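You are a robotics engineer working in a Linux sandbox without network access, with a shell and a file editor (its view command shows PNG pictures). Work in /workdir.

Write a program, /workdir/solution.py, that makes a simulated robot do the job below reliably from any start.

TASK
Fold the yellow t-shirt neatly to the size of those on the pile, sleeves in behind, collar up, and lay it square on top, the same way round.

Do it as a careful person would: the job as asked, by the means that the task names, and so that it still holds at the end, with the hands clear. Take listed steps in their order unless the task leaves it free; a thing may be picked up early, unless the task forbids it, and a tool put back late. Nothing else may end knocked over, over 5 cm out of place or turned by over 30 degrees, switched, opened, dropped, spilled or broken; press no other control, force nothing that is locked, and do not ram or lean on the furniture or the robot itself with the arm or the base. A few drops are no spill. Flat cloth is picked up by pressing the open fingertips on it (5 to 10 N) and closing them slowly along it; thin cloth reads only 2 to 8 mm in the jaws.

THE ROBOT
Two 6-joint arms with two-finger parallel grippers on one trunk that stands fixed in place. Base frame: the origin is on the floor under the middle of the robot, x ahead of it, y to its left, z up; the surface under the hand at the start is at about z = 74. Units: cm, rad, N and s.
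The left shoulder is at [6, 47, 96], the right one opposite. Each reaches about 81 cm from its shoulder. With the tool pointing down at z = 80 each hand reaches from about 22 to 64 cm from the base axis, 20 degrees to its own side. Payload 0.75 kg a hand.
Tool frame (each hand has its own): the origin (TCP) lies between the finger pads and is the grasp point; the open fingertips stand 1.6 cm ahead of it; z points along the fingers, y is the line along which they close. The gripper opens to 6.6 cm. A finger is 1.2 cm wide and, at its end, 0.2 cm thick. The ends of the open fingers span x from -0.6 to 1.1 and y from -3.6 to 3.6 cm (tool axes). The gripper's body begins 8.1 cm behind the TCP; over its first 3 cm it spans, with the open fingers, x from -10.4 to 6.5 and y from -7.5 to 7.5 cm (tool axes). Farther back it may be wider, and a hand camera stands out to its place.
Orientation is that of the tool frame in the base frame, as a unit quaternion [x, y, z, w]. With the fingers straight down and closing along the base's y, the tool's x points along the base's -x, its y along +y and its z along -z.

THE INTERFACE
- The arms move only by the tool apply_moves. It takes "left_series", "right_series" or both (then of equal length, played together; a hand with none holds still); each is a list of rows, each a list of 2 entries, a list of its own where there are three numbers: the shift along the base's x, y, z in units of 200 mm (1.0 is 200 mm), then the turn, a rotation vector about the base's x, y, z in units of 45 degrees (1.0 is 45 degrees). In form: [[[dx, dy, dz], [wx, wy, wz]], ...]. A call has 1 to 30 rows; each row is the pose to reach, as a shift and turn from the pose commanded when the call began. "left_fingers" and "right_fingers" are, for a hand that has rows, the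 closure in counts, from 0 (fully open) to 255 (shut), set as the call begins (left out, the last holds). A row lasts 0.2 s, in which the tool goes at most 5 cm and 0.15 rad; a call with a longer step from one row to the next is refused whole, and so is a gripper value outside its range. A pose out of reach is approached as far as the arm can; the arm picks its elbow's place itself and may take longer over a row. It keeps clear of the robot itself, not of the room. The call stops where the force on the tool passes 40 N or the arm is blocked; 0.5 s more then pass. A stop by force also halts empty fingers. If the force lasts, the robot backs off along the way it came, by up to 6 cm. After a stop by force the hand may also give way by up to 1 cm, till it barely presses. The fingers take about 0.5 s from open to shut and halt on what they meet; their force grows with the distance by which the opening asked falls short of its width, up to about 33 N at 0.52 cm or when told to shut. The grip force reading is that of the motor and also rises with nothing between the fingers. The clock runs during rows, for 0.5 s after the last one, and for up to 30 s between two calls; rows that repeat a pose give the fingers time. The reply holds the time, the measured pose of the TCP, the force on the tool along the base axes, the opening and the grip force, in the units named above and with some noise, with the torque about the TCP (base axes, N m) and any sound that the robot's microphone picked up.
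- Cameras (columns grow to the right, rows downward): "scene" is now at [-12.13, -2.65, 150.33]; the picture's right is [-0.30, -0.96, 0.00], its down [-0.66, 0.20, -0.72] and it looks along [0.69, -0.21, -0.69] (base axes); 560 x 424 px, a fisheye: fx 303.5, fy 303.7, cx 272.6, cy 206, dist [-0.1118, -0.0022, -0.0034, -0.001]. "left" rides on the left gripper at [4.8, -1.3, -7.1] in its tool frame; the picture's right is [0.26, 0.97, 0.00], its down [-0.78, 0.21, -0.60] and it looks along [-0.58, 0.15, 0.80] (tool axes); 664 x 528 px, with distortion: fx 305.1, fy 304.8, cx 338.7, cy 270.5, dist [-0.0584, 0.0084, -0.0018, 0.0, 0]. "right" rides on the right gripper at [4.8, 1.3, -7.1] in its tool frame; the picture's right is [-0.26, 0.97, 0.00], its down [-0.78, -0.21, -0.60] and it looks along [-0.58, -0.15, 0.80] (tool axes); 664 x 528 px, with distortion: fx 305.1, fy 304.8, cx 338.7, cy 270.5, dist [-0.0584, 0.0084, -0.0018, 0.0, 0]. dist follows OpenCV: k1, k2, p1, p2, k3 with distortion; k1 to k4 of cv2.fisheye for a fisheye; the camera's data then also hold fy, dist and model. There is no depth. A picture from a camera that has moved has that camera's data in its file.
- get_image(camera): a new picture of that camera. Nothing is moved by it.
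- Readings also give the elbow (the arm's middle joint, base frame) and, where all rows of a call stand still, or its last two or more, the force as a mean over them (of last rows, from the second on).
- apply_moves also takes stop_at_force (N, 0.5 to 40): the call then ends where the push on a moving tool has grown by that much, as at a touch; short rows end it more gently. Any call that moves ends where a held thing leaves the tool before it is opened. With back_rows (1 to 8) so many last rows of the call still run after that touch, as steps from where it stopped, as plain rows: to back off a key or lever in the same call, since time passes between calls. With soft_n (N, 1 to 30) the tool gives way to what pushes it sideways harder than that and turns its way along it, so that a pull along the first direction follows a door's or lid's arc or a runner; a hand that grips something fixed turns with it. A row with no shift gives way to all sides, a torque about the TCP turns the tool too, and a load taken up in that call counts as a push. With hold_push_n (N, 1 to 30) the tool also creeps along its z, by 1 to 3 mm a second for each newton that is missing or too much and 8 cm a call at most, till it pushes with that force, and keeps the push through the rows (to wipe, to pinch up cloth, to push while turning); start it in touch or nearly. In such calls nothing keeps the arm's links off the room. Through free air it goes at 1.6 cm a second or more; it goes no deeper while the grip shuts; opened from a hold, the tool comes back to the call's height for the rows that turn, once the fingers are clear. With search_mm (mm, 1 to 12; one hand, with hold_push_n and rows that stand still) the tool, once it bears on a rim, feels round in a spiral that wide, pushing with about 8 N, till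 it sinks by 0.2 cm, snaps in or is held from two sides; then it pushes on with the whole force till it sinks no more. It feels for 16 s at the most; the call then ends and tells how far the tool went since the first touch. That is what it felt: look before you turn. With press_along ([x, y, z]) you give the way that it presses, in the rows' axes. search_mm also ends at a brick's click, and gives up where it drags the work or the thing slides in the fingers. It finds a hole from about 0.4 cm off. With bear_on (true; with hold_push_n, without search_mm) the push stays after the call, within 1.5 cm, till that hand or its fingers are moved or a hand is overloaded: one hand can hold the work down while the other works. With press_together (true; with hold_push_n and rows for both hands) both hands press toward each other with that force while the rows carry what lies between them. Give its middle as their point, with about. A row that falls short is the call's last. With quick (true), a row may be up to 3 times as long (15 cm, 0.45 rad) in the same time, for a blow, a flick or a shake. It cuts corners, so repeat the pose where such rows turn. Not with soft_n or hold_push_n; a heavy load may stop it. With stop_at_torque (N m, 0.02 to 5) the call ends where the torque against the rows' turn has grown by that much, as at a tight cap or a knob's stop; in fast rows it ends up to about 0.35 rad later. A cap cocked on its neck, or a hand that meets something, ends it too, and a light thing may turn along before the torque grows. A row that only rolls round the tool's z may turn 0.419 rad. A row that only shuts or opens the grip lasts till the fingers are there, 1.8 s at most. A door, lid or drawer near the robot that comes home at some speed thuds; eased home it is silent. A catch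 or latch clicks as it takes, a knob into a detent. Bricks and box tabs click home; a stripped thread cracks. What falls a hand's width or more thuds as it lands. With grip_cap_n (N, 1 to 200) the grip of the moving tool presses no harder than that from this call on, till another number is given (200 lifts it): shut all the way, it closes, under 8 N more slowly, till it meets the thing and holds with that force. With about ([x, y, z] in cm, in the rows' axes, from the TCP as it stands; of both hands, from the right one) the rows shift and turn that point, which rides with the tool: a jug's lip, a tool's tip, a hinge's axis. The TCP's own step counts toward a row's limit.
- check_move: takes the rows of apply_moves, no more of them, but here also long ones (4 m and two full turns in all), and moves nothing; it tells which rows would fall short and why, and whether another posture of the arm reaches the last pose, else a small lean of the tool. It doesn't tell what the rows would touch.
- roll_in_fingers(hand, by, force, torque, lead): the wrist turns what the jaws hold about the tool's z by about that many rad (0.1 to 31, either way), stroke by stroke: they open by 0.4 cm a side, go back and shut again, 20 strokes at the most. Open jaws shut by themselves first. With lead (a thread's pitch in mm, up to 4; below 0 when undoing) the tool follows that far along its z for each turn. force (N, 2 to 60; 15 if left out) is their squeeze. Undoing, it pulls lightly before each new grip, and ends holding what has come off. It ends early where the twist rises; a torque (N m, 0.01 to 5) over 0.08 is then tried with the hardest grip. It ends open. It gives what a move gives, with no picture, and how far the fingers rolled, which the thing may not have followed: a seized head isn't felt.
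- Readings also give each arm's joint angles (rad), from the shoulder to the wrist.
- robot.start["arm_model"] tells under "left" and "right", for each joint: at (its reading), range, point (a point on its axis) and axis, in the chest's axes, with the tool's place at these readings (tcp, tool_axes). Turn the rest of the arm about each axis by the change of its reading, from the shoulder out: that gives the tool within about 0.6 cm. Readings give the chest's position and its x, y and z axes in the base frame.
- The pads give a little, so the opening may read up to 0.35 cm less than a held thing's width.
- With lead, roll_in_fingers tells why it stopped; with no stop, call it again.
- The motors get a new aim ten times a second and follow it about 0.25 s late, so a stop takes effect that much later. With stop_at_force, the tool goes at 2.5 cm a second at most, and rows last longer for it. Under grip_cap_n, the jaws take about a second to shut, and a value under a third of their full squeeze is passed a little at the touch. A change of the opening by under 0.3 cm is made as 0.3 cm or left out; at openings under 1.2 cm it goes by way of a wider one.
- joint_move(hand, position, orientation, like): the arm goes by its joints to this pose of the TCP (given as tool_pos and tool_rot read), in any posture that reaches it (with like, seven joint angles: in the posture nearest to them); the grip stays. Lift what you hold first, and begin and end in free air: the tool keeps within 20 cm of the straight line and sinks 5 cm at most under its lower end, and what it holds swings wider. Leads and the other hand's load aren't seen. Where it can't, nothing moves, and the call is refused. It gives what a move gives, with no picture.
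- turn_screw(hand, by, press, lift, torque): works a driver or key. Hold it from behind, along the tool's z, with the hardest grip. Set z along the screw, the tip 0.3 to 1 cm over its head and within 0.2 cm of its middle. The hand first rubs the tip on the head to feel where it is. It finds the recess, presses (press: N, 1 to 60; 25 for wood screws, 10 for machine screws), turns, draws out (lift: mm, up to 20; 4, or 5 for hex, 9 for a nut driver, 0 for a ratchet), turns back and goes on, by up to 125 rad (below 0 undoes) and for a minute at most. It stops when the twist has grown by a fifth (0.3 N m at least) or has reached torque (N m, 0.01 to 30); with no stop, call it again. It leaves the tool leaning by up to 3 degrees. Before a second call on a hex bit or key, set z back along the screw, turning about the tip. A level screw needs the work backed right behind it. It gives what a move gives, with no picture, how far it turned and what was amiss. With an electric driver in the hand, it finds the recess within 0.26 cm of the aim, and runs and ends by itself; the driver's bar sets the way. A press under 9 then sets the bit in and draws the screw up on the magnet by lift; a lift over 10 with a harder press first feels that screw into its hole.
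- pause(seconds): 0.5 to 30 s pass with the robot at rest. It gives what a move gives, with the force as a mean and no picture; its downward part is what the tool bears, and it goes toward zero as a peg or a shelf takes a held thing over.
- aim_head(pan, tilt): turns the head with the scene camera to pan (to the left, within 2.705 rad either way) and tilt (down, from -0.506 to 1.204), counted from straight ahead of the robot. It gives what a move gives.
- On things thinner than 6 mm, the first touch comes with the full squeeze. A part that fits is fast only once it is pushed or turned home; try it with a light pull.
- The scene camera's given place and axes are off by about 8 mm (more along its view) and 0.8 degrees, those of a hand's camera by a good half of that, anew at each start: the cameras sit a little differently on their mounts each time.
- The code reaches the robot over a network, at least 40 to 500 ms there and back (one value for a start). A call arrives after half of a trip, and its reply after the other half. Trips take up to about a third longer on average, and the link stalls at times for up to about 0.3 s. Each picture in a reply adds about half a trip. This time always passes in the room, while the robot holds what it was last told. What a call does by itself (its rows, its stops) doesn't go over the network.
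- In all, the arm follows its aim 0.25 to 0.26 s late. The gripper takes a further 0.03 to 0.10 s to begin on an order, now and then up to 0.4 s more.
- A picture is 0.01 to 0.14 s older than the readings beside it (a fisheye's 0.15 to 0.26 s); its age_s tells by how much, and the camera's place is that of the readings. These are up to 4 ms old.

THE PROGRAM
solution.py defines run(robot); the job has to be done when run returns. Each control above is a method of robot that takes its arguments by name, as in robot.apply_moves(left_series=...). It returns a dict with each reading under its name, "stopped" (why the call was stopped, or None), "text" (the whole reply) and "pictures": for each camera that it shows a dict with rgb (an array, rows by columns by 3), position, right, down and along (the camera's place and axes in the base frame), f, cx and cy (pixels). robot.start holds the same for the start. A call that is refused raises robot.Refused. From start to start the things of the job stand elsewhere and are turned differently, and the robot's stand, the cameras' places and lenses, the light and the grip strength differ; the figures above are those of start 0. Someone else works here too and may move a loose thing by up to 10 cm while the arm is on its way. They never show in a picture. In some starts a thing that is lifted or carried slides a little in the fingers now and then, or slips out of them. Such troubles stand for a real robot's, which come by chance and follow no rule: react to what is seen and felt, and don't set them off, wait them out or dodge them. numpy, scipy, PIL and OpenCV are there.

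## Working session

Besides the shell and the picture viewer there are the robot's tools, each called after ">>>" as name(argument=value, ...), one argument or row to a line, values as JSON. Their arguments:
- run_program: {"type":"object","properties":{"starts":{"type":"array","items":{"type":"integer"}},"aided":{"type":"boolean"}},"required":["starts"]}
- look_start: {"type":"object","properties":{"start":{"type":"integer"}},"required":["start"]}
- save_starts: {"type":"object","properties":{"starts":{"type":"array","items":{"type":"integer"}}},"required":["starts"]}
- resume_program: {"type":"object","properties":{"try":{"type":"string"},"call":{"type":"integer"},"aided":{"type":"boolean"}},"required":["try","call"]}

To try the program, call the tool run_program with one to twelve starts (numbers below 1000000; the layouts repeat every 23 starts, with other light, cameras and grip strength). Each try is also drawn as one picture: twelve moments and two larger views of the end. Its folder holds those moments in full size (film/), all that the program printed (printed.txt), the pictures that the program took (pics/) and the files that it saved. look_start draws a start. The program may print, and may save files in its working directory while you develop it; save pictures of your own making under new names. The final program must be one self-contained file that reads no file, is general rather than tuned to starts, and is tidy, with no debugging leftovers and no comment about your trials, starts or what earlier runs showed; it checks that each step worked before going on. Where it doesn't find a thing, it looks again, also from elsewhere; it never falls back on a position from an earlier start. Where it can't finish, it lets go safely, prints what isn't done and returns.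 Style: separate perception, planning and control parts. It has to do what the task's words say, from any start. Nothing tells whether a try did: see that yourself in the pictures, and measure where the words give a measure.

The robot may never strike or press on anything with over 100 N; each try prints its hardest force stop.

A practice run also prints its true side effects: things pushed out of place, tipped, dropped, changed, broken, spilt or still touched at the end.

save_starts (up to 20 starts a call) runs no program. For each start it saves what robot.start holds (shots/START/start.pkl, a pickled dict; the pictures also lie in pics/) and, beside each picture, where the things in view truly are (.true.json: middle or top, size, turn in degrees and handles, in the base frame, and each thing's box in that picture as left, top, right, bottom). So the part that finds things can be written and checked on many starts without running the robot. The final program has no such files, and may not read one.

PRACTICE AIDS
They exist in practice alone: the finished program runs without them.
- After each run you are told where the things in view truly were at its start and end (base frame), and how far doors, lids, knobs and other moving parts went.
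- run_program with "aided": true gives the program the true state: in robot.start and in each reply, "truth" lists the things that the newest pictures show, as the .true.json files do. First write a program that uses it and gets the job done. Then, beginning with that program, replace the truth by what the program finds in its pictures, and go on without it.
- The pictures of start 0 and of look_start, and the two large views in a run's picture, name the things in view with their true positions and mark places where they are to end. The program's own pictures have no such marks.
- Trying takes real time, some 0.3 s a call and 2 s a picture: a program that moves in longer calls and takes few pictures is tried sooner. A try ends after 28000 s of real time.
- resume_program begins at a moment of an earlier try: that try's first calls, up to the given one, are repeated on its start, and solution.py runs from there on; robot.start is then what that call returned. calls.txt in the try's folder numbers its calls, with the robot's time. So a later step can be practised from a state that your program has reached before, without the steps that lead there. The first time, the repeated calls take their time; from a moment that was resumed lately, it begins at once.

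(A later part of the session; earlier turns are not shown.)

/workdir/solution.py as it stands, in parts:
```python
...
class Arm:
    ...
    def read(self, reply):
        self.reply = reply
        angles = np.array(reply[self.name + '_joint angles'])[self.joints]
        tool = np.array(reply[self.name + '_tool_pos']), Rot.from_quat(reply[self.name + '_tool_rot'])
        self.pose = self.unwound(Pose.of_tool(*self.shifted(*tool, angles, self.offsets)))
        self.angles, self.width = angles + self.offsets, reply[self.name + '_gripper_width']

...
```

```bash
cd /workdir; cat src/c_plan.py src/d_control.py
```

```text
# ---------------------------------------------------------------- planning

MOUNT_EDGE, MOUNT_TOP = 17.4, 83.3      # the plate that carries the arms
CORNER = (-90, 1.4, 13, 3)
HEM_INSET, TAUT = 3.0, 0.3
CREASE_AT_COLLAR, CREASE_AT_HEM = 8.5, 8.2
STRIP_HALF_WIDTH = 8.4
HALF_FOLD, HALF_FOLD_GRIP = 19.5, 5.0
FOLD_BEYOND_GRIP = 2.3


def tour_for_calibration():
    """Pairs of poses that show the shut fingers' ends, from nearly upright to nearly level."""
    stops = (((40, 20, 98), (0, -30)), ((35, 25, 83), (-30, -5)), ((52, 25, 83), (-10, -15)), ((40, 12, 85), (0, -65)))
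    return [{h: Pose(np.multiply(p, (1, s, 1)), -90 * s, np.multiply(lean, (1, s))) for h, s in SIDE.items()} for p, lean in stops]


def parked(yaws):
    return {h: Pose([38, SIDE[h] * 40, 102], yaws[h]) for h in HANDS}


def mount_clearance(pose):
    """How far the gripper's body keeps from the arms' plate."""
    back, side = unit(pose.yaw), unit(pose.yaw + 90)
    corners = pose.p - 9.7 * pose.along + np.array([xyz(a * back + b * side, 0) for a, b in ((2, 7.5), (2, -7.5), (-3, 7.5), (-3, -7.5), (-6.5, 0))])
    corners[:, 2] += (corners[:, :2] - pose.p[:2] + 9.7 * pose.along[:2]) @ pose.along[:2]
    return np.maximum(corners[:, 0] - MOUNT_EDGE, corners[:, 2] - MOUNT_TOP - 1).min()


def fits_by_mount(arm, pose):
    return mount_clearance(pose) > 0.2 and mount_clearance(arm.as_read(pose)) > 0.4


def grip_pose(arm, xy, yaw, lean=0.0, z=TABLE):
    """The pose nearest to this yaw and lean that is in reach and has both fingertips level."""
    changes = sorted(itertools.product(range(-25, 26, 5), range(-70, 71, 2)), key=lambda c: 1.2 * abs(c[0]) + abs(c[1]))
    for turn, more in changes:
        pose = Pose(xyz(xy, z), yaw + turn, (lean + more) * unit(yaw + turn))
        if abs(lean + more) <= 50 and arm.stretch(pose) <= arm.EASY_STRETCH and fits_by_mount(arm, pose):
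            return pose
    raise Trouble(f'the {arm.name} hand cannot reach the cloth')


def plan_turn_over(arms, shirt, pile):
    """Grips at the hem, and the way that lifts the shirt and lays it down on its back, collar to the near left."""
    turn, lip, aside, opening = CORNER
    half = aside + 0.2 - 0.35 * opening * np.cos(np.radians(turn))

    def hands(frame, z, lean=0):
        return {h: Pose(xyz(frame.at(0, SIDE[h] * half), TABLE + z), frame.heading + SIDE[h] * turn, lean * frame.u) for h in HANDS}

    hem, drop = shirt.moved(lip - LENGTH), LENGTH - 1.5 - lip
    grips = {h: grip_pose(arms[h], hem.at(0, SIDE[h] * aside), hem.heading + SIDE[h] * turn) for h in HANDS}
    clear = np.array([0, max(0.0, pile.at(*outline_of(FOLDED).T)[:, 1].max() + 15)])
    first, last = Frame(clear + (27.5, 26), -33), Frame(clear + (55.5, -2), -45)

    def laying(short):
        share = short / np.linalg.norm(last.origin - first.origin)
        return Frame(last.origin + (first.origin - last.origin) * share, last.heading + (first.heading - last.heading) * share)

    way = [(hands(hem.moved(3), 4), 2.5), (hands(hem.moved(8), 20, 10), 3.5),
           (hands(first.moved(4), drop + 3, 15), 3.5), (hands(first, drop + 3, 15), 2),
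           (hands(first.moved(2), drop - 0.5, 10), 2), (hands(laying(drop / 2 + 2), drop / 2), 2.5),
           (hands(laying(5.5), 3.5), 2.5), (hands(last, 1.8), 2)]
    return grips, way, last


def crease_points(shirt, side, length):
    """Where the left hand (by the collar) and the right one (by the hem) pinch the crease of a side."""
    return {'left': shirt.at(-4.7, side * CREASE_AT_COLLAR), 'right': shirt.at(HEM_INSET - length, side * CREASE_AT_HEM)}


def plan_first_side(arms, shirt, length):
    """Grips on the left crease, and the way that hangs the shirt from it, swings it round and lays it down collar away."""
    points = crease_points(shirt, 1, length)
    grips = {'left': grip_pose(arms['left'], points['left'], shirt.heading - 180, 8),
             'right': grip_pose(arms['right'], points['right'], shirt.heading)}
    crease = Frame(points['left'], bearing(points['left'] - points['right']) % 360)
    span = np.linalg.norm(points['left'] - points['right']) + TAUT
    drop = CREASE_AT_COLLAR + PATTERN[:, 1].max() + 0.2

    def hands(collar_end, heading, z, left_lean=(0, 0), right_lean=(0, 0)):
        line = Frame(collar_end, heading)
        return {'left': Pose(xyz(line.origin, TABLE + z), heading - 180, line.at(*left_lean) - line.origin),
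                'right': Pose(xyz(line.at(-span), TABLE + z), heading, line.at(*right_lean) - line.origin)}

    way = [({h: grips[h].moved(-0.5 * crease.v, 3) for h in HANDS}, 2.2), (hands(crease.at(0, -7), crease.heading, 17, (-10, 0)), 3),
           (hands((36, 19.5), 125, drop, (-8, 0)), 3), (hands((44, 12), 90, drop), 3), (hands((53, 0), 45, drop, right_lean=(5, 0)), 3),
           (hands((57, -7), 21, drop - 1, right_lean=(8, 0)), 2), (hands((57, -4.5), 20, drop - 4.5, right_lean=(8, 0)), 2),
           (hands((57, 7), 19, 15.5, right_lean=(5, 0)), 2.2), (hands((57, 19.5), 18, 3, right_lean=(3, 12)), 2.2),
           (hands((56.5, 23.5), 17, 1.2, right_lean=(3, 20)), 1.6)]
    return grips, way, Frame((56.5, 23.5), 107)


def plan_second_side(arms, shirt, length):
    """Grips on the right crease, and the way that draws the side and sleeve in and lays the crease back over them."""
    points, lift = crease_points(shirt, -1, length), {'left': 13.5, 'right': 9}
    grips = {'left': grip_pose(arms['left'], points['left'], shirt.heading), 'right': grip_pose(arms['right'], points['right'], shirt.heading + 180, -6)}
    way = [({h: grips[h].moved(z=2) for h in HANDS}, 2.2),
           ({h: grips[h].moved((lift[h] + 0.3) * shirt.v, lift[h] + 0.5) for h in HANDS}, 2.2),
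           ({h: grips[h].moved((lift[h] / 2 - 0.7) * shirt.v, lift[h] / 2) for h in HANDS}, 1.8),
           ({h: grips[h].moved(0.3 * shirt.v, 0.8) for h in HANDS}, 1.8)]
    return grips, way, shirt.moved(turn=-90)


def plan_half_fold(arms, strip, pile):
    """Grips across the strip, and the way that hangs it in half and lays it on the pile from the collar's end."""
    middle, lean = strip.moved(-HALF_FOLD), 35
    grips = {h: grip_pose(arms[h], middle.at(0, SIDE[h] * HALF_FOLD_GRIP), strip.heading - SIDE[h] * 90, lean, TABLE + 0.3) for h in HANDS}
    last = pile.moved(FOLDED[0, 0] + FOLD_BEYOND_GRIP + 0.4)
    first = last.moved(HALF_FOLD - 0.5)
    free = HALF_FOLD + 2

    def hands(frame, z):
        return {h: Pose(xyz(frame.at(0, SIDE[h] * (HALF_FOLD_GRIP + 0.1)), TABLE + z), frame.heading - SIDE[h] * 90, -SIDE[h] * lean * frame.v) for h in HANDS}

    way = [(hands(middle, 3), 2), (hands(middle, free), 2.5), (hands(first.moved(0, 16), PILE_HEIGHT + free), 2.5),
           (hands(first, PILE_HEIGHT + free), 2), (hands(first.moved(-1), PILE_HEIGHT + free - 4), 1.5),
           (hands(first.moved(-9.5), PILE_HEIGHT + 9.5), 1.8), (hands(last, PILE_HEIGHT + 2.2), 1.8)]
    return grips, way, last.moved(turn=180)


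class Push:
    """A slide of the pile by two fingertips at the foot of one side: its way, in degrees from the collar's, and the arc."""
    WAYS = (0, 90, 180, -90)
    LEAN, HEIGHT, GYRATION, RUN_UP = 8, TABLE + 0.7, 10.0, 2.0
    MOST = np.array([40, 12, 2.2])

    def __init__(self, pile, way, depth, length, drift, bend):
        self.pile, self.way, self.depth, self.length, self.drift, self.bend = pile, way, depth, length, drift, bend
        self.aside = -(np.radians(bend) * self.GYRATION ** 2 + 9 * np.sin(np.radians(drift))) / np.cos(np.radians(drift))

    def pile_after(self, travel):
        turn = self.bend * travel
        return Frame(self.pile.origin + travel * unit(self.pile.heading + self.way + self.drift + turn / 2), self.pile.heading + turn)

    def hand(self, travel, lean=LEAN):
        """The hand's pose when the pile has gone this far; below zero it has not met the pile yet."""
        ahead = self.pile_after(max(travel, 0)).moved(turn=self.way)
        return Pose(xyz(ahead.at(min(travel, 0) - self.depth, np.clip(self.aside, -4.5, 4.5)), self.HEIGHT), ahead.heading, lean * ahead.u)

    def strain(self, arm, lean=LEAN):
        """By how much the push asks more than the fingers, the arm or the room give."""
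        excess = [abs(self.aside) - 7]
        for pose in (self.hand(-self.RUN_UP, lean), self.hand(self.length, lean)):
            excess += [(arm.stretch(pose) - arm.LONGEST_STRETCH) / 11, 1.5 - mount_clearance(pose), (abs(arm.roll(pose)) - 155) / 5]
        return np.maximum(excess, 0)

    def stroke(self, arm, travel):
        """The hand's poses, leaning as far as they may, which keeps the fingers off the upper shirts."""
        lean = min(range(26, -11, -4), key=lambda lean: self.strain(arm, lean).sum())
        return [self.hand(part, lean) for part in (-self.RUN_UP, *np.linspace(0, travel, 2 + int(travel / 5)))]


def shortfall(pile, goal, slack):
    """How far the pile lies outside the slack about the goal; four degrees count as a centimetre."""
    return np.maximum(np.abs(goal.offset(pile)) - slack, 0) / [1, 1, 4]


def plan_push(arm, pile, goal, slack, depths):
    """The first of the one or two pushes that bring the pile to the goal most easily."""
    def pushes(x, ways):
        chain = []
        for way, arc in zip(ways, x.reshape(-1, 3) * Push.MOST):
            chain.append(Push(chain[-1].pile_after(chain[-1].length) if chain else pile, way, depths[way], *arc))
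        return chain

    def misfit(x, ways):
        chain = pushes(x, ways)
        return np.r_[shortfall(chain[-1].pile_after(chain[-1].length), goal, slack), 0.35 * x,
                     2 * np.concatenate([push.strain(arm) for push in chain])]

    best = (np.inf, None)
    for count in (1, 2):
        for ways in itertools.permutations(Push.WAYS, count):
            effort = 0.15 * count
            if effort >= best[0]:
                break
            ahead = [np.clip((goal.origin - pile.origin) @ unit(pile.heading + way), 1, 39) / Push.MOST[0] for way in ways]
            fit = optimize.least_squares(misfit, np.ravel([(a, 0, 0) for a in ahead]), args=(ways,), bounds=([0, -1, -1] * count, 1),
                                         x_scale=[0.1, 1, 1] * count, ftol=0.01, max_nfev=15)
            first = pushes(fit.x, ways)[0]
            if fit.cost + effort < best[0] and first.length > 0.3 and first.strain(arm).max() < 0.5:
                best = (fit.cost + effort, first)
    return best[1]


# ---------------------------------------------------------------- control

class Arm:
    """An arm's kinematics, its readings and what it was last told."""
    EASY_STRETCH, LONGEST_STRETCH = 57.5, 58.8
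    FRICTION_LAG = np.radians([0.2, 1.0, 0.45, 0.3, 0.2, 0.15])

    def __init__(self, name, start):
        model, chest = start['arm_model'][name], np.array(start['chest position'])
        self.name = name
        self.joints = [i for i, axis in enumerate(model['axis']) if np.linalg.norm(axis) > 0.5]
        self.zero = np.array(model['at'])[self.joints]
        self.points = np.array(model['point'])[self.joints] + chest
        self.axes = np.array(model['axis'])[self.joints]
        self.axes /= np.linalg.norm(self.axes, axis=1)[:, None]
        self.tcp, self.tool_axes = np.array(model['tcp']) + chest, Rot.from_matrix(np.array(model['tool_axes']).T).as_matrix()
        self.shoulder, self.hand_length = self.points[1], np.linalg.norm(self.tcp - self.points[4])
        self.offsets, self.lag = np.zeros(6), np.zeros(6)
        self.read(start)
        self.settle(self.pose)

    def read(self, reply):
        self.reply = reply
        angles = np.array(reply[self.name + '_joint angles'])[self.joints]
        tool = np.array(reply[self.name + '_tool_pos']), Rot.from_quat(reply[self.name + '_tool_rot'])
        self.pose = self.unwound(Pose.of_tool(*self.shifted(*tool, angles, self.offsets)))
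        self.angles, self.width = angles + self.offsets, reply[self.name + '_gripper_width']

    def calibrate(self, offsets):
        """From now on take the joints to stand this far from their readings."""
        self.offsets = offsets
        self.read(self.reply)
        self.settle(self.pose)

    def wrist(self, pose):
        return pose.tcp - self.hand_length * pose.along - self.shoulder

    def stretch(self, pose):
        return np.linalg.norm(self.wrist(pose))

    def roll(self, pose):
        return wrap(pose.yaw - bearing(self.wrist(pose)))

    def unwound(self, pose):
        """The pose with its yaw counted so that the wrist passes none of its stops on the way to another."""
        return Pose(pose.p, bearing(self.wrist(pose)) + self.roll(pose), pose.lean)

    def within_reach(self, pose):
        """The pose, leant away from the shoulder as far as the arm's length asks."""
        straight = Pose(pose.p, pose.yaw, Pose.lean_towards(pose.p - self.shoulder))

        def excess(share):
            return self.stretch(pose.toward(straight, share)) - self.LONGEST_STRETCH

        if excess(0) <= 0:
            return pose
        return straight if excess(1) >= 0 else pose.toward(straight, optimize.brentq(excess, 0, 1, xtol=0.003))

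    def forward(self, angles):
        """The TCP, the tool's rotation and their Jacobian."""
        turned, shift, points, axes = np.eye(3), np.zeros(3), [], []
        for turn, axis, point in zip(Rot.from_rotvec(self.axes * (angles - self.zero)[:, None]).as_matrix(), self.axes, self.points):
            points.append(turned @ point + shift)
            axes.append(turned @ axis)
            shift, turned = shift + turned @ (point - turn @ point), turned @ turn
        tcp, axes = turned @ self.tcp + shift, np.array(axes)
        return tcp, Rot.from_matrix(turned @ self.tool_axes), np.vstack([np.cross(axes, tcp - np.array(points)).T, axes.T])

    def inverse(self, pose, angles):
        weight, wanted = np.array([1, 1, 1, 20, 20, 20.]), pose.rotation
        for _ in range(20):
            tcp, rotation, jacobian = self.forward(angles)
            error = np.r_[pose.tcp - tcp, (wanted * rotation.inv()).as_rotvec()] * weight
            if np.abs(error).max() < 0.01:
                break
            jacobian = jacobian * weight[:, None]
            step = np.linalg.solve(jacobian.T @ jacobian + 0.3 * np.eye(6), jacobian.T @ error)
            angles = angles + step * min(1, 0.4 / np.abs(step).max())
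        return angles

    def shifted(self, tcp, rotation, angles, change):
        """Where the tool gets by this change of the joints."""
        (p0, r0, _), (p1, r1, _) = self.forward(angles), self.forward(angles + change)
        return tcp + p1 - p0, r1 * r0.inv() * rotation

    def tip_shifts(self, pose):
        """The fingertips' shift for a radian of each joint."""
        jacobian = self.forward(self.inverse(pose, self.angles))[2]
        return jacobian[:3] + np.cross(jacobian[3:].T, TIP * pose.along).T

    def as_read(self, pose):
        return Pose.of_tool(*self.shifted(pose.tcp, pose.rotation, self.inverse(pose, self.angles), -self.offsets))

    def led(self, pose, angles):
        """The command under which the joints' offsets and friction leave the tool at the pose."""
        return self.shifted(pose.tcp, pose.rotation, angles, self.lag - self.offsets)

    def commands(self, path, pressing):
        angles, commands = self.inverse(self.goal, self.angles), [self.command]
        for pose in path:
            before, angles = angles, self.inverse(pose, angles)
            if not pressing:
                change = angles - before
                self.lag = self.lag + (self.FRICTION_LAG * np.sign(change) - self.lag) * np.clip(np.abs(change) / np.radians(0.5), 0, 1)
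            commands.append(self.led(pose, angles))
        return commands

    def settle(self, goal, pressing=False, stopped=False):
        """Take up where a call has left the arm, so that the next one makes up for its sag."""
        self.goal = goal
        if stopped:
            self.goal, self.lag = self.pose, np.zeros(6)
        elif pressing:
            sink = np.linalg.lstsq(self.forward(self.angles)[2], [0, 0, -0.5, 0, 0, 0], rcond=None)[0]
            self.lag = sink + self.FRICTION_LAG * np.clip(sink / np.radians(0.2), -1, 1)
            self.goal = Pose(self.pose.p, goal.yaw, goal.lean)
        self.command = self.led(self.pose, self.angles)


class Hands:
    """Moves and grips of both arms."""
    HELD = 0.17
    TRAVEL_HEIGHT = 85

    def __init__(self, robot):
        self.robot = robot
        self.arms = {h: Arm(h, robot.start) for h in HANDS}

    @staticmethod
    def pressing(force):
        return dict(hold_push_n=force, press_along=[0, 0, -1])

    def goals(self, hands=HANDS):
        return {h: self.arms[h].goal for h in hands}

    def play(self, paths, opening=None, **options):
        """Follow equally long paths, a row for each pose. Returns why that was cut short, or None."""
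        pressing = 'hold_push_n' in options
        paths = {h: [self.arms[h].within_reach(pose) for pose in path] for h, path in paths.items()}
        commands = [self.arms[h].commands(path, pressing) for h, path in paths.items()]
        rows = []
        for before, after in zip(zip(*commands), list(zip(*commands))[1:]):
            steps = [(b[0] - a[0], (b[1] * a[1].inv()).as_rotvec()) for a, b in zip(before, after)]
            parts = 1 + int(max(max(np.linalg.norm(shift) / 4.95, np.linalg.norm(turn) / 0.148) for shift, turn in steps))
            rows += [[(p + shift * i / parts, Rot.from_rotvec(turn * i / parts) * r) for (p, r), (shift, turn) in zip(before, steps)]
                     for i in range(1, parts + 1)]
        if opening is not None:
            options.update({h + '_fingers': int(round(255 * (1 - opening / OPEN))) for h in paths})
        stopped = None
        while rows and not stopped:
            count = self.rows_in_call(rows, [self.arms[h].command[1] for h in paths])
            for h, series in zip(paths, zip(*rows[:count])):
                p0, r0 = self.arms[h].command
                options[h + '_series'] = [[((p - p0) / 20).tolist(), ((r * r0.inv()).as_rotvec() / (np.pi / 4)).tolist()] for p, r in series]
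                self.arms[h].command = series[-1]
            reply, rows = self.robot.apply_moves(**options), rows[count:]
            stopped = reply['stopped'] or next((f'{key}: {value}' for key, value in reply.items() if 'approached as far' in key), None)
        for h, arm in self.arms.items():
            arm.read(reply)
            if h in paths:
                arm.settle(paths[h][-1], pressing, stopped)
        return stopped

    @staticmethod
    def rows_in_call(rows, rotations):
        """As many as a call takes, short of half a turn."""
        for count, row in enumerate(rows[:30]):
            if any((r * r0.inv()).magnitude() > 2.9 for (_, r), r0 in zip(row, rotations)):
                return count
        return 30

    def follow(self, way, **options):
        """Go in straight lines by the way's poses, each with the length of a row; the hands arrive together."""
        now = self.goals(way[0][0])
        paths = {h: [] for h in now}
        for poses, stride in way:
            poses = {h: self.arms[h].unwound(pose) for h, pose in poses.items()}
            count = 1 + int(max(max(np.linalg.norm(poses[h].tcp - now[h].tcp) / stride,
                                    np.hypot(poses[h].yaw - now[h].yaw, np.linalg.norm(poses[h].lean - now[h].lean)) / 7.7) for h in now))
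            for h in now:
                paths[h] += [now[h].toward(poses[h], i / count) for i in range(1, count + 1)]
            now = poses
        return self.play(paths, **options)

    def stay(self, hands, rows, **options):
        return self.play({h: [self.arms[h].goal] * rows for h in hands}, **options)

    def travel(self, poses, opening=None, then=()):
        """Go to the poses over whatever lies on the table."""
        way = [{h: pose.at(max(pose.p[2], self.TRAVEL_HEIGHT)) for h, pose in stage.items()} for stage in (self.goals(poses), poses)]
        return self.follow([(stage, 4.5) for stage in way] + list(then or [(poses, 4.5)]), opening=opening)

    def hover(self, grips, opening):
        """Bring the open fingertips to just over the cloth; tells whether they got there."""
        near = {h: pose.moved(z=0.7 + 0.6 * np.linalg.norm(pose.along[:2])) for h, pose in grips.items()}
        self.travel(grips, opening, [({h: pose.moved(z=3.3) for h, pose in near.items()}, 4.5), (near, 2.2)])
        return self.near(near, 2)

    def near(self, poses, distance):
        return all(np.linalg.norm(self.arms[h].pose.p - pose.p) < distance for h, pose in poses.items())

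    def pinch(self, grips):
        """Press on the cloth and shut the fingers along it; a hand that comes up empty tries again."""
        for force, opening in ((6, None), (8, 6), (9, OPEN)):
            if opening:
                self.play({h: [self.arms[h].goal.moved(z=1.5)] * 3 for h in grips}, opening, grip_cap_n=200)
                self.follow([({h: pose.moved(z=0.7) for h, pose in grips.items()}, 1)])
            press = self.pressing(force)
            self.play({h: [pose.at(self.arms[h].goal.p[2])] * 4 for h, pose in grips.items()}, **press)
            if self.stay(grips, 6, opening=0, grip_cap_n=30, **press):
                self.stay(grips, 5, opening=0)
            grips = {h: pose for h, pose in grips.items() if self.arms[h].width < self.HELD}
            if not grips:
                return True
        return False

    def carry(self, way):
        stopped = self.follow(way)
        if not self.near(way[-1][0], 3) or any(arm.width < self.HELD for arm in self.arms.values()):
            raise Trouble(f'the shirt was not carried all the way ({stopped or "a hand is empty"})')

    def release(self, outward):
        """Open a little and slide off the fold that way."""
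        self.stay(HANDS, 1, opening=2.8)
        self.follow([({h: pose.moved(far * outward, z) for h, pose in self.goals().items()}, stride) for far, z, stride in ((2.5, 0, 2.2), (3.5, 7, 4))])

    def shove(self, arm, stroke):
        """Feel for the table where the stroke begins, follow it just above, and draw back."""
        start = stroke[0]
        self.travel({arm.name: start}, OPEN, [({arm.name: start.moved(-unit(start.yaw), 5)}, 4.5), ({arm.name: start}, 2)])
        self.stay([arm.name], 5, **self.pressing(2))
        level = np.clip(arm.pose.p[2], TABLE - 0.8, TABLE + 1.0) + 0.35
        for pose in stroke:
            if self.follow([({arm.name: pose.at(level)}, 1.3)]):
                break
        self.follow([({arm.name: arm.goal.moved(-far * unit(arm.goal.yaw), z)}, 2.5) for far, z in ((1.5, 0.5), (2.5, 8))])
```

```bash
cd /workdir; cat src/e_job.py; cat dev/w6.py; cat dev/mk2.py dev/tail.py
```

```text
# ---------------------------------------------------------------- the job

HALF_FOLD_OPENING = 5.5


class Job:
    PUSHER = 'right'

    def __init__(self, robot):
        self.robot, self.hands = robot, Hands(robot)
        self.arms = self.hands.arms
        self.correction = np.zeros(6)
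        self.pile, self.pile_outline, self.pile_level = None, outline_of(FOLDED), TABLE + 3.3

    def camera(self):
        return Camera(self.robot.get_image(camera='scene')['pictures']['scene'], self.correction)

    def look(self, left_yaw, right_yaw):
        """The camera's picture with both hands out of the way, turned as they are needed next."""
        self.hands.travel(parked({'left': left_yaw, 'right': right_yaw}), 5)
        return self.camera()

    def see_pile(self, camera):
        self.pile = find_pile(TopView(camera, self.pile_level), self.pile_outline, self.pile)
        return self.pile

    def calibrate(self):
        """Find how the head's camera sits and how far the joints are off, from where it shows the fingertips."""
        self.robot.aim_head(pan=0.0, tilt=0.9)
        upright = {h: arm.tip_shifts(Pose([40, SIDE[h] * 20, 82], 0)) for h, arm in self.arms.items()}
        sightings = []
        for poses in tour_for_calibration():
            self.hands.follow([(poses, 4.5), (poses, 4.5)], opening=0)
            camera = self.camera()
            for h, arm in self.arms.items():
                pixel = find_fingertip(camera, arm.pose)
                if pixel is not None:
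                    sightings.append((h, camera.picture, arm.pose.p + arm.pose.rotation.apply([0.3, 0, -0.2]), arm.tip_shifts(arm.pose), pixel))
        if len(sightings) < 5:
            raise Trouble('the camera does not show the fingertips')
        self.correction, offsets = fit_calibration(sightings, upright)
        for h, arm in self.arms.items():
            arm.calibrate(offsets[h])

    def fold(self, yaws, plan, opening=5):
        """Look, pinch where the plan says unless something has moved meanwhile, carry and let go."""
        for _ in range(4):
            camera = self.look(*yaws)
            view = TopView(camera)
            grips, way, end = plan(camera, view)
            if not self.hands.hover(grips, opening) or TopView(self.camera()).new_cloth(view) > 15:
                continue
            if self.hands.pinch(grips):
                self.hands.carry(way)
                self.hands.release(end.u)
                return end
            self.hands.stay(HANDS, 2, opening=5)
        raise Trouble('the cloth could not be pinched up')

    def turn_over(self):
        def plan(camera, view):
            return plan_turn_over(self.arms, find_shirt(view, range(-180, 180, 6)), self.see_pile(camera))

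        return self.fold((CORNER[0], -CORNER[0]), plan, CORNER[3]).heading + 180

    def fold_first_side(self, heading):
        def plan(_, view):
            shirt = find_shirt(view, heading + np.arange(-30, 31, 6), length=FACE_UP_LENGTH)
            return plan_first_side(self.arms, shirt, length_along(view, shirt, CREASE_AT_HEM))

        return self.fold((heading - 180, heading), plan).heading - 90

    def fold_second_side(self, heading):
        def plan(_, view):
            shirt = find_shirt(view, heading + np.arange(-30, 31, 6), STRIP_HALF_WIDTH, length=FACE_UP_LENGTH)
            return plan_second_side(self.arms, shirt, length_along(view, shirt, -CREASE_AT_HEM))

        return self.fold((heading, heading + 150), plan).heading + 90

    def lay_on_pile(self, heading):
        def plan(camera, view):
            strip = find_shirt(view, heading + np.arange(-30, 31, 6), STRIP_HALF_WIDTH, STRIP_HALF_WIDTH, FACE_UP_LENGTH)
            left, right = side_edges(view, strip, -HALF_FOLD - 3, -HALF_FOLD + 5)
            return plan_half_fold(self.arms, strip.moved(0, (left - right) / 2), self.see_pile(camera))

        self.fold((heading - 90, heading + 90), plan, HALF_FOLD_OPENING)

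    def slide_pile(self, goal, slack):
        """Push the pile to the goal, a stretch at a time. What each look shows of the fingers' hold on a side serves the next."""
        arm, depths = self.arms[self.PUSHER], {0: 10.5, 90: 9.5, 180: 9.8, -90: 9.5}
        for count in range(8):
            if not shortfall(self.pile, goal, slack * (1 + max(0, count - 2) / 4)).any():
                break
            push = plan_push(arm, self.pile, goal, 0.4 * slack, depths)
            if push is None:
                break
            travel = push.length if push.length < 9 else min(17, 0.7 * push.length)
            stroke = push.stroke(arm, travel)
            self.hands.shove(arm, stroke)
            self.pile = push.pile_after(travel)
            pile = self.see_pile(self.look(self.arms['left'].goal.yaw, arm.goal.yaw))
            depths[push.way] = np.clip(-pile.moved(turn=push.way).local(stroke[-1].p[:2])[0], push.depth - 0.8, push.depth + 0.8)

    def do(self):
        self.calibrate()
        heading = self.fold_second_side(self.fold_first_side(self.turn_over()))
        home = self.see_pile(self.look(heading - 90, self.pile.heading + 90))
        self.slide_pile(Frame((35.5, -17.3), 3), np.array([4.5, 1.7, 13]))
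        self.lay_on_pile(heading)
        self.pile_level += 0.7
        self.pile_outline = outline_about(TopView(self.look(-60, self.pile.heading - 90), self.pile_level), self.pile)
        self.slide_pile(home, np.array([1, 1, 4]))
        self.see_pile(self.look(-60, self.arms['right'].goal.yaw))


def run(robot):
    try:
        Job(robot).do()
    except Trouble as trouble:
        print('Not done:', trouble)
USE_TRUTH = True
def variant(v):
    return dict(MODE='RRRRZZZZYYYY'[v], CREASE_AT_HEM=(5.5, 6.2, 7, 6.2, 8, 8, 7.3, 7.3, 8.3, 8.3, 8.3, 7.5)[v], CREASE_AT_COLLAR=(9, 8.8, 8.6, 9.3, 8.5, 8.5, 8.7, 8.7, 8.6, 8.6, 8.6, 8.8)[v],
                LIFT=(0, 0, 0, 0, 15, 13, 15, 17, 15, 16.5, 15, 16.5)[v], N5=((3.2, 4.5), (4, 5.5), (2.2, 4.5), (3.2, 3.5))[v % 4])
LEAN2 = 35
def across(frame, z, half):
    return {h: Pose(xyz(frame.at(0, SIDE[h] * half), TABLE + z), frame.heading - SIDE[h] * 90, -SIDE[h] * LEAN2 * frame.v) for h in HANDS}
def grips_across(arms, frame, half, z):
    return {h: grip_pose(arms[h], frame.at(0, SIDE[h] * half), frame.heading - SIDE[h] * 90, LEAN2, TABLE + z) for h in HANDS}
hanging_half_fold = plan_half_fold
def plan_half_fold(arms, strip, pile):
    if MODE == 'R': return hanging_half_fold(arms, strip, pile)
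    g = HALF_FOLD_GRIP; middle = strip.moved(-HALF_FOLD - (0.5 if MODE == 'Y' else 0)); grips = grips_across(arms, middle, g, 0.3); g += 0.1
    if MODE == 'Z':
        last = pile.moved(FOLDED[0, 0] + FOLD_BEYOND_GRIP); first = pile.moved(17)
        way = [(across(middle.moved(1), 3, g), 2), (across(middle.moved(8), LIFT, g), 2.2), (across(first.moved(0, 12, 15), LIFT, g), 2.2), (across(first.moved(0, -1), LIFT, g), 2),
               (across(pile.moved(11), LIFT - 1, g), 1.8), (across(pile.moved(1), PILE_HEIGHT + 4, g), 1.8), (across(last, PILE_HEIGHT + 2.2, g), 1.8)]
        return grips, way, last.moved(turn=180)
    back = min(17.5, (middle.origin[0] - 28.3) / middle.u[0])
    last = middle.moved(-back)
    way = [(across(middle.moved(1.5), 3, g), 2), (across(middle.moved(9), LIFT, g), 2.2), (across(middle.moved(0), LIFT, g), 2), (across(last.moved(7), LIFT - 5, g), 1.8), (across(last, 2.0, g), 1.8)]
    STATE['packet'] = last.moved(HALF_FOLD - 1.5)
    return grips, way, last.moved(turn=180)
def plan_n5(arms, view, pile):
    p = STATE['packet']
    left, right = side_edges(view, p, -15, -4); p = p.moved(0, (left - right) / 2)
    end = np.mean([view.edge(p.at(-8, s * np.array([5.5, 6, 6.5])), p.u) for s in (1, -1)]) - 8
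    s, _ = true_things(); log('on table: end', end, 'fold', view.edge(p.at(-8, np.array([-4., 0, 4])), -p.u) + 8, 'neck', p.local(s['neck'][:2]), 'hem', p.local(np.array(s['own_corners'])[:2, :2]).ravel(), 'corners', p.local(np.array(s['corners'])[:, :2]).ravel(), s['top_z'])
    line = p.moved(end - N5[0]); g = 6.0; grips = grips_across(arms, line, g, 0.8); g += 0.1
    last = pile.moved(9.0 - N5[0] + 0.5); free = 19.5 - N5[0] + 1; first = last.moved(-free + 0.5)
    way = [(across(line.moved(-1), 3.5, g), 2), (across(line.moved(-8), free + 2, g), 2.5), (across(first.moved(3, 16), PILE_HEIGHT + free + 2, g), 2.5), (across(first, PILE_HEIGHT + free + 1.5, g), 2),
           (across(first.moved(1.5), PILE_HEIGHT + free - 2, g), 1.5), (across(first.moved(free / 2), PILE_HEIGHT + free / 2, g), 1.8), (across(last, PILE_HEIGHT + 2.2, g), 1.8)]
    return grips, way, last
def do(self):
    self.calibrate()
    heading = self.fold_second_side(self.fold_first_side(self.turn_over()))
    home = self.see_pile(self.look(heading - 90, self.pile.heading + 90))
    self.slide_pile(Frame((36, -17.6), 0), np.array([2, 1.5, 10]))
    self.lay_on_pile(heading)
    if MODE == 'Y':
        self.fold((heading - 90, heading + 90), lambda camera, view: plan_n5(self.arms, TopView(camera, TABLE + 1.5), self.see_pile(camera)) if not STATE.update(v=0) else 0, N5[1])
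    self.pile_level += 0.7
    self.pile_outline = outline_about(TopView(self.look(-60, 0), self.pile_level), self.pile)
Job.do = do
"""mk2.py variant.py start... : builds solution.py from src + development tail"""
import sys, pickle, glob
tab=[(*pickle.load(open(f'/workdir/shots/{s}/start.pkl','rb'))['head pan, tilt'],i) for i,s in enumerate(sys.argv[2:])]
src=''.join(open(f).read() for f in sorted(glob.glob('/workdir/src/[a-e]_*.py')))
open('/workdir/solution.py','w').write(src+open('/workdir/dev/tail.py').read()+f'\nKEYS={tab}\n'+open(sys.argv[1]).read())
print(len({t[:2] for t in tab}),'distinct keys')


# ================= development only
import traceback
np.set_printoptions(precision=1, suppress=True, linewidth=200)
STATE = {'clock': 0, 'truth': None, 'pic': -1, 'calls': 0}
def log(*a):
    with open('log.txt', 'a') as f: print(f"[{STATE['clock']:.0f} c{STATE['calls']}]", *a, file=f)

class Proxy:
    def __init__(self, robot): self._r = robot; self.start = robot.start; self.Refused = robot.Refused
    def __getattr__(self, name):
        f = getattr(self._r, name)
        def call(**kw):
            r = f(**kw); STATE['calls'] += 1; STATE['clock'] = r.get('clock', STATE['clock'])
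            if name == 'get_image' and r.get('truth'): STATE['truth'] = r['truth']
            return r
        return call

def true_things():
    t = STATE['truth'] or []
    shirt = [x for x in t if x['name'] == 'yellow t-shirt']
    slabs = sorted([x for x in t if x['name'] != 'yellow t-shirt' and 'shirt' in x['name']], key=lambda x: -x['centre'][2])
    return (shirt[0] if shirt else None), slabs

def fs(f): return f'({f.origin[0]:.1f},{f.origin[1]:.1f},{f.heading:.0f})'
def wrapf(owner, name, after):
    f = owner[name] if isinstance(owner, dict) else getattr(owner, name)
    def g(*a, **k):
        r = f(*a, **k); after(r, *a, **k); return r
    if isinstance(owner, dict): owner[name] = g
    else: setattr(owner, name, g)

def state(hands):
    return ' | '.join(f"{h[0]} {a.pose.p} e{a.pose.p - a.goal.p} y{a.pose.yaw:.0f} l{np.hypot(*a.pose.lean):.0f} w{a.width}" for h, a in hands.arms.items())
def on_shirt(r, *a, **k):
    s, _ = true_things()
    log('shirt', fs(r), *(['neck err', r.moved(-0.7).local(s['neck'][:2]), 'top', s['top_z'], 'hem', r.local(np.array(s['own_corners'])[:2, :2]).ravel()] if s else []))
def on_pile(r, *a, **k):
    _, slabs = true_things()
    log('pile', fs(r), *[f"true {r.offset(Frame(s['centre'][:2], s['yaw'] + 90))}" for s in slabs])
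G = globals()
wrapf(G, 'find_shirt', on_shirt); wrapf(G, 'find_pile', on_pile)
wrapf(G, 'side_edges', lambda r, *a: log('edges', r))
wrapf(G, 'plan_push', lambda p, *a: log('push', p and f'way {p.way} len {p.length:.1f} drift {p.drift:.0f} turn {p.bend * p.length:.0f} aside {p.aside:.1f} lean {np.hypot(*p.stroke(a[0], 1)[0].lean):.0f} depth {a[-1][p.way]:.1f}'))
wrapf(Hands, 'play', lambda r, self, *a, **k: r and log('STOP', r.replace('out of reach, approached as far as the arm can', '')[:150], state(self)))
wrapf(Hands, 'pinch', lambda r, self, *a: log('pinch', r, state(self)))
wrapf(Hands, 'carry', lambda r, self, *a: log('laid', state(self)))
wrapf(TopView, 'new_cloth', lambda r, *a: r > 2 and log('new cloth', r))


def onplane(cam, uv, z):
    p = cam.picture; K = np.array([[p['f'], 0, p['cx']], [0, p['fy'], p['cy']], [0, 0, 1]])
    n = cv2.fisheye.undistortPoints(np.asarray(uv, float).reshape(-1, 1, 2), K, np.array(p['dist'], float)).reshape(-1, 2)
    d = np.c_[n, np.ones(len(n))] @ cam.axes
    return cam.place + d * ((z - cam.place[2]) / d[:, 2:])

def truth_correction(pic, t):
    cam0 = Camera(pic); v = TopView(cam0); sp = np.array([.8, .8, .8, .014, .014, .014])
    c = np.array(t['own_corners'])[:, :2]; tf = Frame((c[0] + c[1]) / 2, bearing(c[1] - c[0]) - 90).moved(LENGTH)
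    o = outline_of(PATTERN); o = o[v.sample(v.hidden, tf.at(*o.T)) < 0.5]; o = o[tf.at(*o.T)[:, 0] > 25]
    P = np.c_[tf.at(*o.T), np.full(len(o), 74.55)]
    res = lambda x: np.r_[v.sample(v.depth, onplane(cam0, Camera(pic, x * sp).pixel(P), v.z)[:, :2]) / 0.8, x]
    x = np.zeros(6)
    for f in (3, 0.7): x = least_squares(res, x, 0.05, loss='soft_l1', f_scale=f).x
    return x * sp

def on_calibrated(r, job):
    if USE_TRUTH:
        pic = job.look(-90, 90).picture; s, _ = true_things()
        if s:
            x = truth_correction(pic, s); P = np.array([[30, 10, 74.5], [55, 10, 74.5], [37, -17, 74.5], [45, -45, 74.5]])
            d = onplane(Camera(pic, job.correction), Camera(pic, x).pixel(P), 74.5) - P
            log('calibration error', d[:, :2].ravel(), 'raw', (onplane(Camera(pic), Camera(pic, x).pixel(P), 74.5) - P)[:, :2].ravel())
            np.save('corr_true.npy', x)
            
    np.save('corr.npy', job.correction)
wrapf(Job, 'calibrate', on_calibrated)
wrapf(G, 'fit_calibration', lambda r, s, u: log('calibrated', len(s), r[0] * [1, 1, 1, 57, 57, 57], *[np.degrees(o) for o in r[1].values()]))
wrapf(G, 'length_along', lambda r, *a: log('length', round(r, 1)))
def on_outline(r, view, frame):
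    s, slabs = true_things(); log('outline', r.min(0), r.max(0))
    if s:
        top = Frame(slabs[0]['centre'][:2], slabs[0]['yaw'] + 90)
        log('packet neck', top.local(s['neck'][:2]), 'centre', top.local(s['centre'][:2]), 'corners', top.local(np.array(s['corners'])[:, :2]).ravel(), 'hem', top.local(np.array(s['own_corners'])[:2, :2]).ravel(), 'top', s['top_z'], 'pile moved', frame.offset(top))
wrapf(G, 'outline_about', on_outline)

def close_up(job):
    hands, p = job.hands, job.pile
    hands.travel({'right': Pose(xyz(p.at(-1), 99), p.heading, -15 * p.u)}, OPEN)
    job.robot.get_image(camera='right')
    s, slabs = true_things()

def run(robot):
    pan = robot.start['head pan, tilt']
    v = min(KEYS, key=lambda e: abs(e[0] - pan[0]) + abs(e[1] - pan[1]))[2]
    G.update(variant(v)); log('variant', v, variant(v))
    job = Job(Proxy(robot))
    try:
        job.do()
        s, slabs = true_things()
        if s:
            top = Frame(slabs[0]['centre'][:2], slabs[0]['yaw'] + 90)
            log('END neck', top.local(s['neck'][:2]), 'centre', top.local(s['centre'][:2]), 'corners', top.local(np.array(s['corners'])[:, :2]).ravel(), 'top', s['top_z'])
        close_up(job)
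    except Exception:
        log('Traceback', traceback.format_exc()[-200:] if 'Trouble' in traceback.format_exc() else traceback.format_exc()[-700:])
```

```bash
cd /workdir/dev; cat dry.py t3.py st.py vt.py; python dry.py 6 2>&1 | tail -30; python t3.py 2>&1 | tail -30
```

```text
"""dry run of all motions on an ideal robot; reports stretch, roll, joint limits, hand distances, time"""
from vt import *
C=pickle.load(open('calib.pkl','rb'))
class Fake:
    def __init__(s,st):
        s.start=st; s.r={k:v for k,v in st.items() if k!='pictures'}; s.r['stopped']=None; s.arms={h:Arm(h,st) for h in HANDS}; s.t=0; s.worst={}
        s.lim={h:np.array(st['arm_model'][h]['range'])[s.arms[h].joints] for h in HANDS}
    def apply_moves(s,**k):
        n=0
        for h in HANDS:
            rows=k.get(h+'_series')
            if h+'_fingers' in k: s.r[h+'_gripper_width']=0.4 if k[h+'_fingers']==255 else 5
            if not rows: continue
            assert len(rows)<=30; n=len(rows)
            p0=np.array(s.r[h+'_tool_pos']); r0=Rot.from_quat(s.r[h+'_tool_rot']); a=s.arms[h]; pp,pr=p0,r0
            for d,w in rows:
                p=p0+20*np.array(d); r=Rot.from_rotvec(np.array(w)*np.pi/4)*r0
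                assert np.linalg.norm(p-pp)<=5 and (r*pr.inv()).magnitude()<=.15; pp,pr=p,r
                pose=Pose.of_tool(p,r); a.angles=a.inverse(pose,a.angles)
                m=np.degrees(np.minimum(a.angles-s.lim[h][:,0],s.lim[h][:,1]-a.angles))
                for key,val in ((h[0]+'joint',(round(m.min()),int(m.argmin()))),(h[0]+'mount',(round(mount_clearance(pose),1),)),(h[0]+'reach',(round(60-a.stretch(pose),1),)),(h[0]+'lean',(-round(np.hypot(*pose.lean)),)),(h[0]+'q5',(round(abs(np.degrees(a.angles[4]))),))):
                    s.worst[key]=min(s.worst.get(key,(99,)),val)
            s.r[h+'_tool_pos']=p; s.r[h+'_tool_rot']=r.as_quat(); q=np.zeros(7); q[a.joints]=a.angles; s.r[h+'_joint angles']=q
        s.t+=0.2*n+0.7; return s.r
    def rep(s,tag):
        print(f'  {tag} t={s.t:.0f} cpu={time.process_time()-s.c:.1f}',' '.join(f'{k}:{",".join(map(str,v))}' for k,v in s.worst.items())); s.worst={}; s.c=time.process_time()
Arm.FRICTION_LAG=np.zeros(6)
import os,vt; CORNER=vt.CORNER=eval(os.environ.get('CORNER',str(CORNER)))
for s in map(int,sys.argv[1:]):
    f=Fake(pickle.load(open(f'/workdir/shots/{s}/start.pkl','rb'))); H=Hands(f); f.c=time.process_time(); print(s)
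    T=C[s][1]; tp=max(T[1:],key=lambda t:t['centre'][2]); home=Frame(tp['centre'][:2],tp['yaw']+90)
    c=np.array(T[0]['own_corners'])[:,:2]; sh=Frame((c[0]+c[1])/2,bearing(c[1]-c[0])-90).moved(LENGTH)
    for p in tour_for_calibration(): H.follow([(p,4.5)],opening=0)
    f.rep('calib')
    def fold(tag,yaws,plan):
        H.travel(parked(dict(zip(HANDS,yaws))),5); g,way,end=plan; H.hover(g,5); H.pinch(g); print('    grips',[(x.p[:2].round(1),round(x.yaw),x.lean.round()) for x in g.values()]); H.carry(way); H.release(end.u); f.rep(tag); return end
    e=fold('flip',(CORNER[0],-CORNER[0]),plan_turn_over(H.arms,sh,home))
    e=fold('A',(-40,140),plan_first_side(H.arms,e.moved(-37,0,180),38.7))
    s2=Frame(e.origin,15).moved(4.7,-7)
    fold('B',(10,10),plan_second_side(H.arms,s2,38.7))
    fold('half',(-80,100),plan_half_fold(H.arms,s2,Frame((38,-18),-5)))
from vt import *
C=pickle.load(open('calib.pkl','rb'))
st=pickle.load(open('/workdir/shots/0/start.pkl','rb')); arm=Arm('right',st)
print(arm.pose.p,arm.pose.yaw,arm.pose.lean,(arm.pose.rotation*Rot.from_quat(st['right_tool_rot']).inv()).magnitude())
p=Pose([30,0,80],70,(20,-30)); q=Pose.of_tool(p.tcp,p.rotation); print(q.p,q.yaw,q.lean,p.along,p.rotation.apply([0,0,1]))
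D={0: 10.7, 90: 9.3, 180: 9.8, -90: 9.3}
for s in range(23):
    T=C[s][1]; tp=max(T[1:],key=lambda t:t['centre'][2]); home=Frame(tp['centre'][:2],tp['yaw']+90); pile=home; out=f'{s} {home.origin} {home.heading:.0f}: '
    t0=time.time(); n=0
    for goal,slack in ((Frame((35.5,-17),3),np.array([4,1.5,12])),(home,np.array([.6,.6,2.5]))):
        for k in range(6):
            if np.linalg.norm(shortfall(pile,goal,slack))<0.3: break
            push=plan_push(arm,pile,goal,0.5*slack,D); n+=1
            if push is None: out+='NONE '; break
            out+=f'[{push.way} {push.length:.0f} d{push.drift:.0f} t{push.bend*push.length:.0f}] '; pile=push.pile_after(push.length)
        out+=f'-> {goal.offset(pile).round(1)} | '
    print(out,round((time.time()-t0)/n,2))
"""st.py run stage cols box scale : top views at the look that precedes a 'shirt' log line (stage index, -1 last)"""
from vt import *
import re,os
def stage_pics(d):
    out=[]
    for l in open(d+'/log.txt'):
        m=re.match(r'\[\d+ c(\d+)\] (\w+)',l)
        if m: out.append((int(m[1]),m[2],l))
    return out
def pic_at(d,c):
    fs=sorted(glob.glob(d+'/pics/*.png'),key=lambda f:int(os.path.basename(f).split('_')[0]))[3:]
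    return fs[sum('get_image' in l for l in open(d+'/calls.txt').readlines()[:c])-1]
def after_lay(d,k):
    """the first look after the k-th carry (1-based)"""
    L=stage_pics(d); idx=[i for i,x in enumerate(L) if x[1]=='laid']
    if len(idx)<k: return None
    nxt=[x for x in L[idx[k-1]:] if x[1] in('shirt','pile','outline','Traceback')]
    return pic_at(d,nxt[0][0]) if nxt else None
def view_of(d,f,z=TABLE+0.4): return TopView(Camera(CAM.load(f),np.load(d+'/corr.npy')),z)
def dirs(run): return sorted(glob.glob(f'/workdir/runs/{run}_start*'),key=lambda d:int(d.split('start')[1]))
BOX={1:(16,72,-18,46),2:(16,66,-14,30),3:(16,66,-2,30),4:(18,52,-34,0)}
if __name__=='__main__':
    ims=[]; run,cols,s=sys.argv[1],int(sys.argv[2]),float(sys.argv[3]); ks=list(map(int,sys.argv[4:]))
    for k in ks:
      for d in dirs(run):
        f=after_lay(d,k)
        if f: ims.append(draw(view_of(d,f,TABLE+(4.5 if k==4 else 0.4)),box=BOX[min(ks)],s=s,text=d.split('start')[1]))
    sheet(ims,cols)
import sys, json, glob, time, pickle
sys.path.insert(0,'/workdir/dev')
import cam as CAM
for _f in sorted(glob.glob('/workdir/src/[a-e]_*.py')): exec(compile(open(_f).read(),_f,'exec'))
np.set_printoptions(precision=2, suppress=True, linewidth=200)
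def draw(view, curves=(), box=(14,72,-30,40), s=2, text=''):
    im=view.rgb[:,:,::-1].clip(0,255).astype(np.uint8).copy(); im[view.hidden]//=2
    im=cv2.resize(im,None,fx=s,fy=s,interpolation=cv2.INTER_CUBIC)
    for c,col in curves:
        for p in np.atleast_2d(c): cv2.circle(im,(int(round(((p[1]-GRID_Y[0])/CELL+0.5)*s-0.5)),int(round(((p[0]-GRID_X[0])/CELL+0.5)*s-0.5))),0 if len(np.atleast_2d(c))>8 else 3,col,-1)
    i0,i1,j0,j1=[int((a-b)/CELL*s) for a,b in zip(box,(GRID_X[0],GRID_X[0],GRID_Y[0],GRID_Y[0]))]
    im=im[i0:i1,j0:j1][::-1,::-1].copy(); cv2.putText(im,text,(4,16),0,0.5,(255,255,255),1); return im
def sheet(ims,cols,out='/workdir/m.png'):
    ims=list(ims)
    while len(ims)%cols: ims.append(ims[0]*0)
    cv2.imwrite(out,np.vstack([np.hstack(ims[i:i+cols]) for i in range(0,len(ims),cols)]))
6
  calib t=9 cpu=0.1 ljoint:28,1 lmount:14.9 lreach:7.1 llean:-65 lq5:52 rjoint:28,1 rmount:14.9 rreach:7.1 rlean:-65 rq5:52
    grips [(array([26.5, 17. ]), -90, array([ 0., -0.])), (array([26.5, -9. ]), 90, array([0., 0.]))]
  flip t=33 cpu=0.2 ljoint:1,1 lmount:1.6 lreach:1.1 llean:-65 lq5:28 rjoint:20,1 rmount:1.6 rreach:0.9 rlean:-65 rq5:46
    grips [(array([26.7, 14.8]), -45, array([ 6., -6.])), (array([48.8, -6.9]), 150, array([12., -7.]))]
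  A t=60 cpu=0.3 ljoint:9,1 lmount:0.9 lreach:0.9 llean:-62 lq5:28 rjoint:4,1 rmount:2.4 rreach:0.9 rlean:-33 rq5:54
    grips [(array([60.5,  8.5]), 5, array([38.,  3.])), (array([30.5,  0.8]), 195, array([6., 2.]))]
  B t=85 cpu=0.2 ljoint:1,1 lmount:20.0 lreach:1.2 llean:-40 lq5:38 rjoint:13,1 rmount:6.8 rreach:1.1 rlean:-27 rq5:53
    grips [(array([42.7, 17.7]), -75, array([  9., -34.])), (array([45.3,  8.1]), 90, array([ 0., 39.]))]
  half t=109 cpu=0.2 ljoint:10,1 lmount:4.2 lreach:1.0 llean:-59 lq5:26 rjoint:4,1 rmount:2.3 rreach:1.0 rlean:-40 rq5:28
[ 37.93 -32.94  98.81] 0.11459152082899493 [-0.46 -0.23] 1.0973932283262452e-16
[30. -0. 80.] 70.0 [ 20. -30.] [ 0.33 -0.49 -0.81] [ 0.33 -0.49 -0.81]
0 [ 45.3 -44.9] 0: [90 30 d11 t9] -> [2.  0.8 6.1] | [-90 30 d9 t-8] -> [-0.3 -0.3  1.3] |  0.02
1 [ 33.6 -38.9] -2: [90 21 d0 t0] -> [-1.2 -0.7 -5. ] | [-90 21 d0 t0] -> [0.  0.2 0. ] |  0.01
2 [ 44.1 -27. ] 18: [90 11 d4 t-10] [180 4 d-1 t-1] -> [1.8 0.1 4.3] | [-90 11 d0 t7] [0 5 d-0 t2] -> [ 0.3  0.3 -1.3] |  0.12
3 [ 41.4 -41.6] 18: [90 25 d0 t-9] -> [ 0.1 -0.6  6. ] | [-90 24 d0 t8] -> [-0.2  0.3 -1.3] |  0.01
4 [ 35.7 -41.7] -5: [90 24 d0 t2] -> [ 1.8 -0.8 -6. ] | [-90 24 d-0 t-1] -> [0.2 0.3 1.3] |  0.01
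5 [ 39.4 -26.5] 30: [90 11 d1 t-21] -> [0.2 0.8 6.1] | [-90 11 d-0 t20] -> [-0.3 -0.3 -1.3] |  0.02
6 [ 36.8 -29.3] -5: [90 12 d0 t2] -> [ 2.  -0.8 -6. ] | [-90 11 d-0 t-1] -> [0.  0.3 1.3] |  0.02
7 [ 28.9 -31. ] 0: [-90 8 d2 t-4] [90 23 d-8 t1] -> [-2.   0.8 -6.1] | [-90 16 d-12 t1] -> [ 0.6 -0.4 -2. ] |  0.15
8 [ 49.7 -25.7] 7: [-90 17 d-9 t21] [90 30 d11 t-19] -> [2.  0.8 6.1] | [-90 11 d0 t-0] [0 10 d-0 t-1] -> [-0.3  0.3  1.3] |  0.11
9 [ 39.4 -30.7] -30: [90 12 d-0 t14] [180 11 d-1 t13] -> [-2.  -0.2 -6.1] | [-90 23 d10 t-13] [90 11 d-7 t-14] -> [-0.3  0.3 -0.1] |  0.11
10 [ 34.7 -26.8] 9: [90 9 d-1 t-1] -> [-2.  -0.8  4.7] | [-90 9 d0 t0] -> [ 0.1  0.3 -1.3] |  0.02
11 [ 31.2 -26. ] 12: [-90 5 d5 t-4] [90 15 d-5 t-11] -> [-2.   0.7 -6. ] | [180 3 d-0 t2] [-90 10 d0 t12] -> [-0.3 -0.3 -1.3] |  0.12
12 [ 35.1 -45.9] 0: [90 28 d0 t0] -> [-0.4 -0.7 -3. ] | [-90 28 d0 t0] -> [0.  0.2 0. ] |  0.01
13 [ 39.4 -27.5] -10: [90 12 d10 t18] -> [2.  0.8 5.4] | [-90 12 d8 t-17] -> [-0.3 -0.3  1.4] |  0.02
14 [ 37.9 -38.7] -10: [90 21 d2 t17] -> [ 2.  -0.8  4.3] | [-90 21 d1 t-16] -> [-0.3  0.2  1.3] |  0.01
15 [ 34.6 -37.1] -19: [90 20 d2 t16] -> [ 2.  -0.7 -5.8] | [-90 19 d1 t-15] -> [-0.3  0.3  1.3] |  0.01
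16 [ 37.6 -36.7] -4: [90 19 d1 t6] -> [ 2.  -0.8 -0.7] | [-90 19 d-0 t-5] -> [-0.2  0.3  1.3] |  0.02
17 [ 31.8 -30.3] -6: [90 14 d-2 t3] -> [-2.   0.8 -6. ] | [-90 14 d-1 t-3] -> [ 0.3  0.3 -0.1] |  0.02
18 [ 42.5 -41.5] 14: [90 25 d0 t-5] -> [ 2.  -0.2  6. ] | [-90 25 d0 t4] -> [-0.2  0.3 -1.3] |  0.01
19 [ 35.5 -45. ] -6: [90 27 d0 t3] -> [ 2.  -0.8 -6. ] | [-90 27 d-0 t-2] -> [0.2 0.3 1.3] |  0.01
20 [ 46.9 -47.7] -2: [90 33 d12 t12] -> [2.3 0.8 7.3] | [-90 33 d11 t-11] -> [-0.3 -0.3  1.3] |  0.12
21 [ 35.4 -27.4] -10: [90 11 d0 t7] -> [ 1.2  0.7 -6. ] | [-90 11 d0 t-6] -> [0.1 0.3 1.3] |  0.02
22 [ 49.2 -47.7] 12: [90 34 d10 t-3] -> [2.  0.8 6.1] | [-90 33 d9 t4] -> [-0.3  0.2  1.3] |  0.02
```

```bash
cd /workdir/dev; python mk2.py w6.py 6 21 29 44 52 67 75 90 98 113 121 136; python -c "
import ast;ast.parse(open('/workdir/solution.py').read())"
```

```text
12 distinct keys
```

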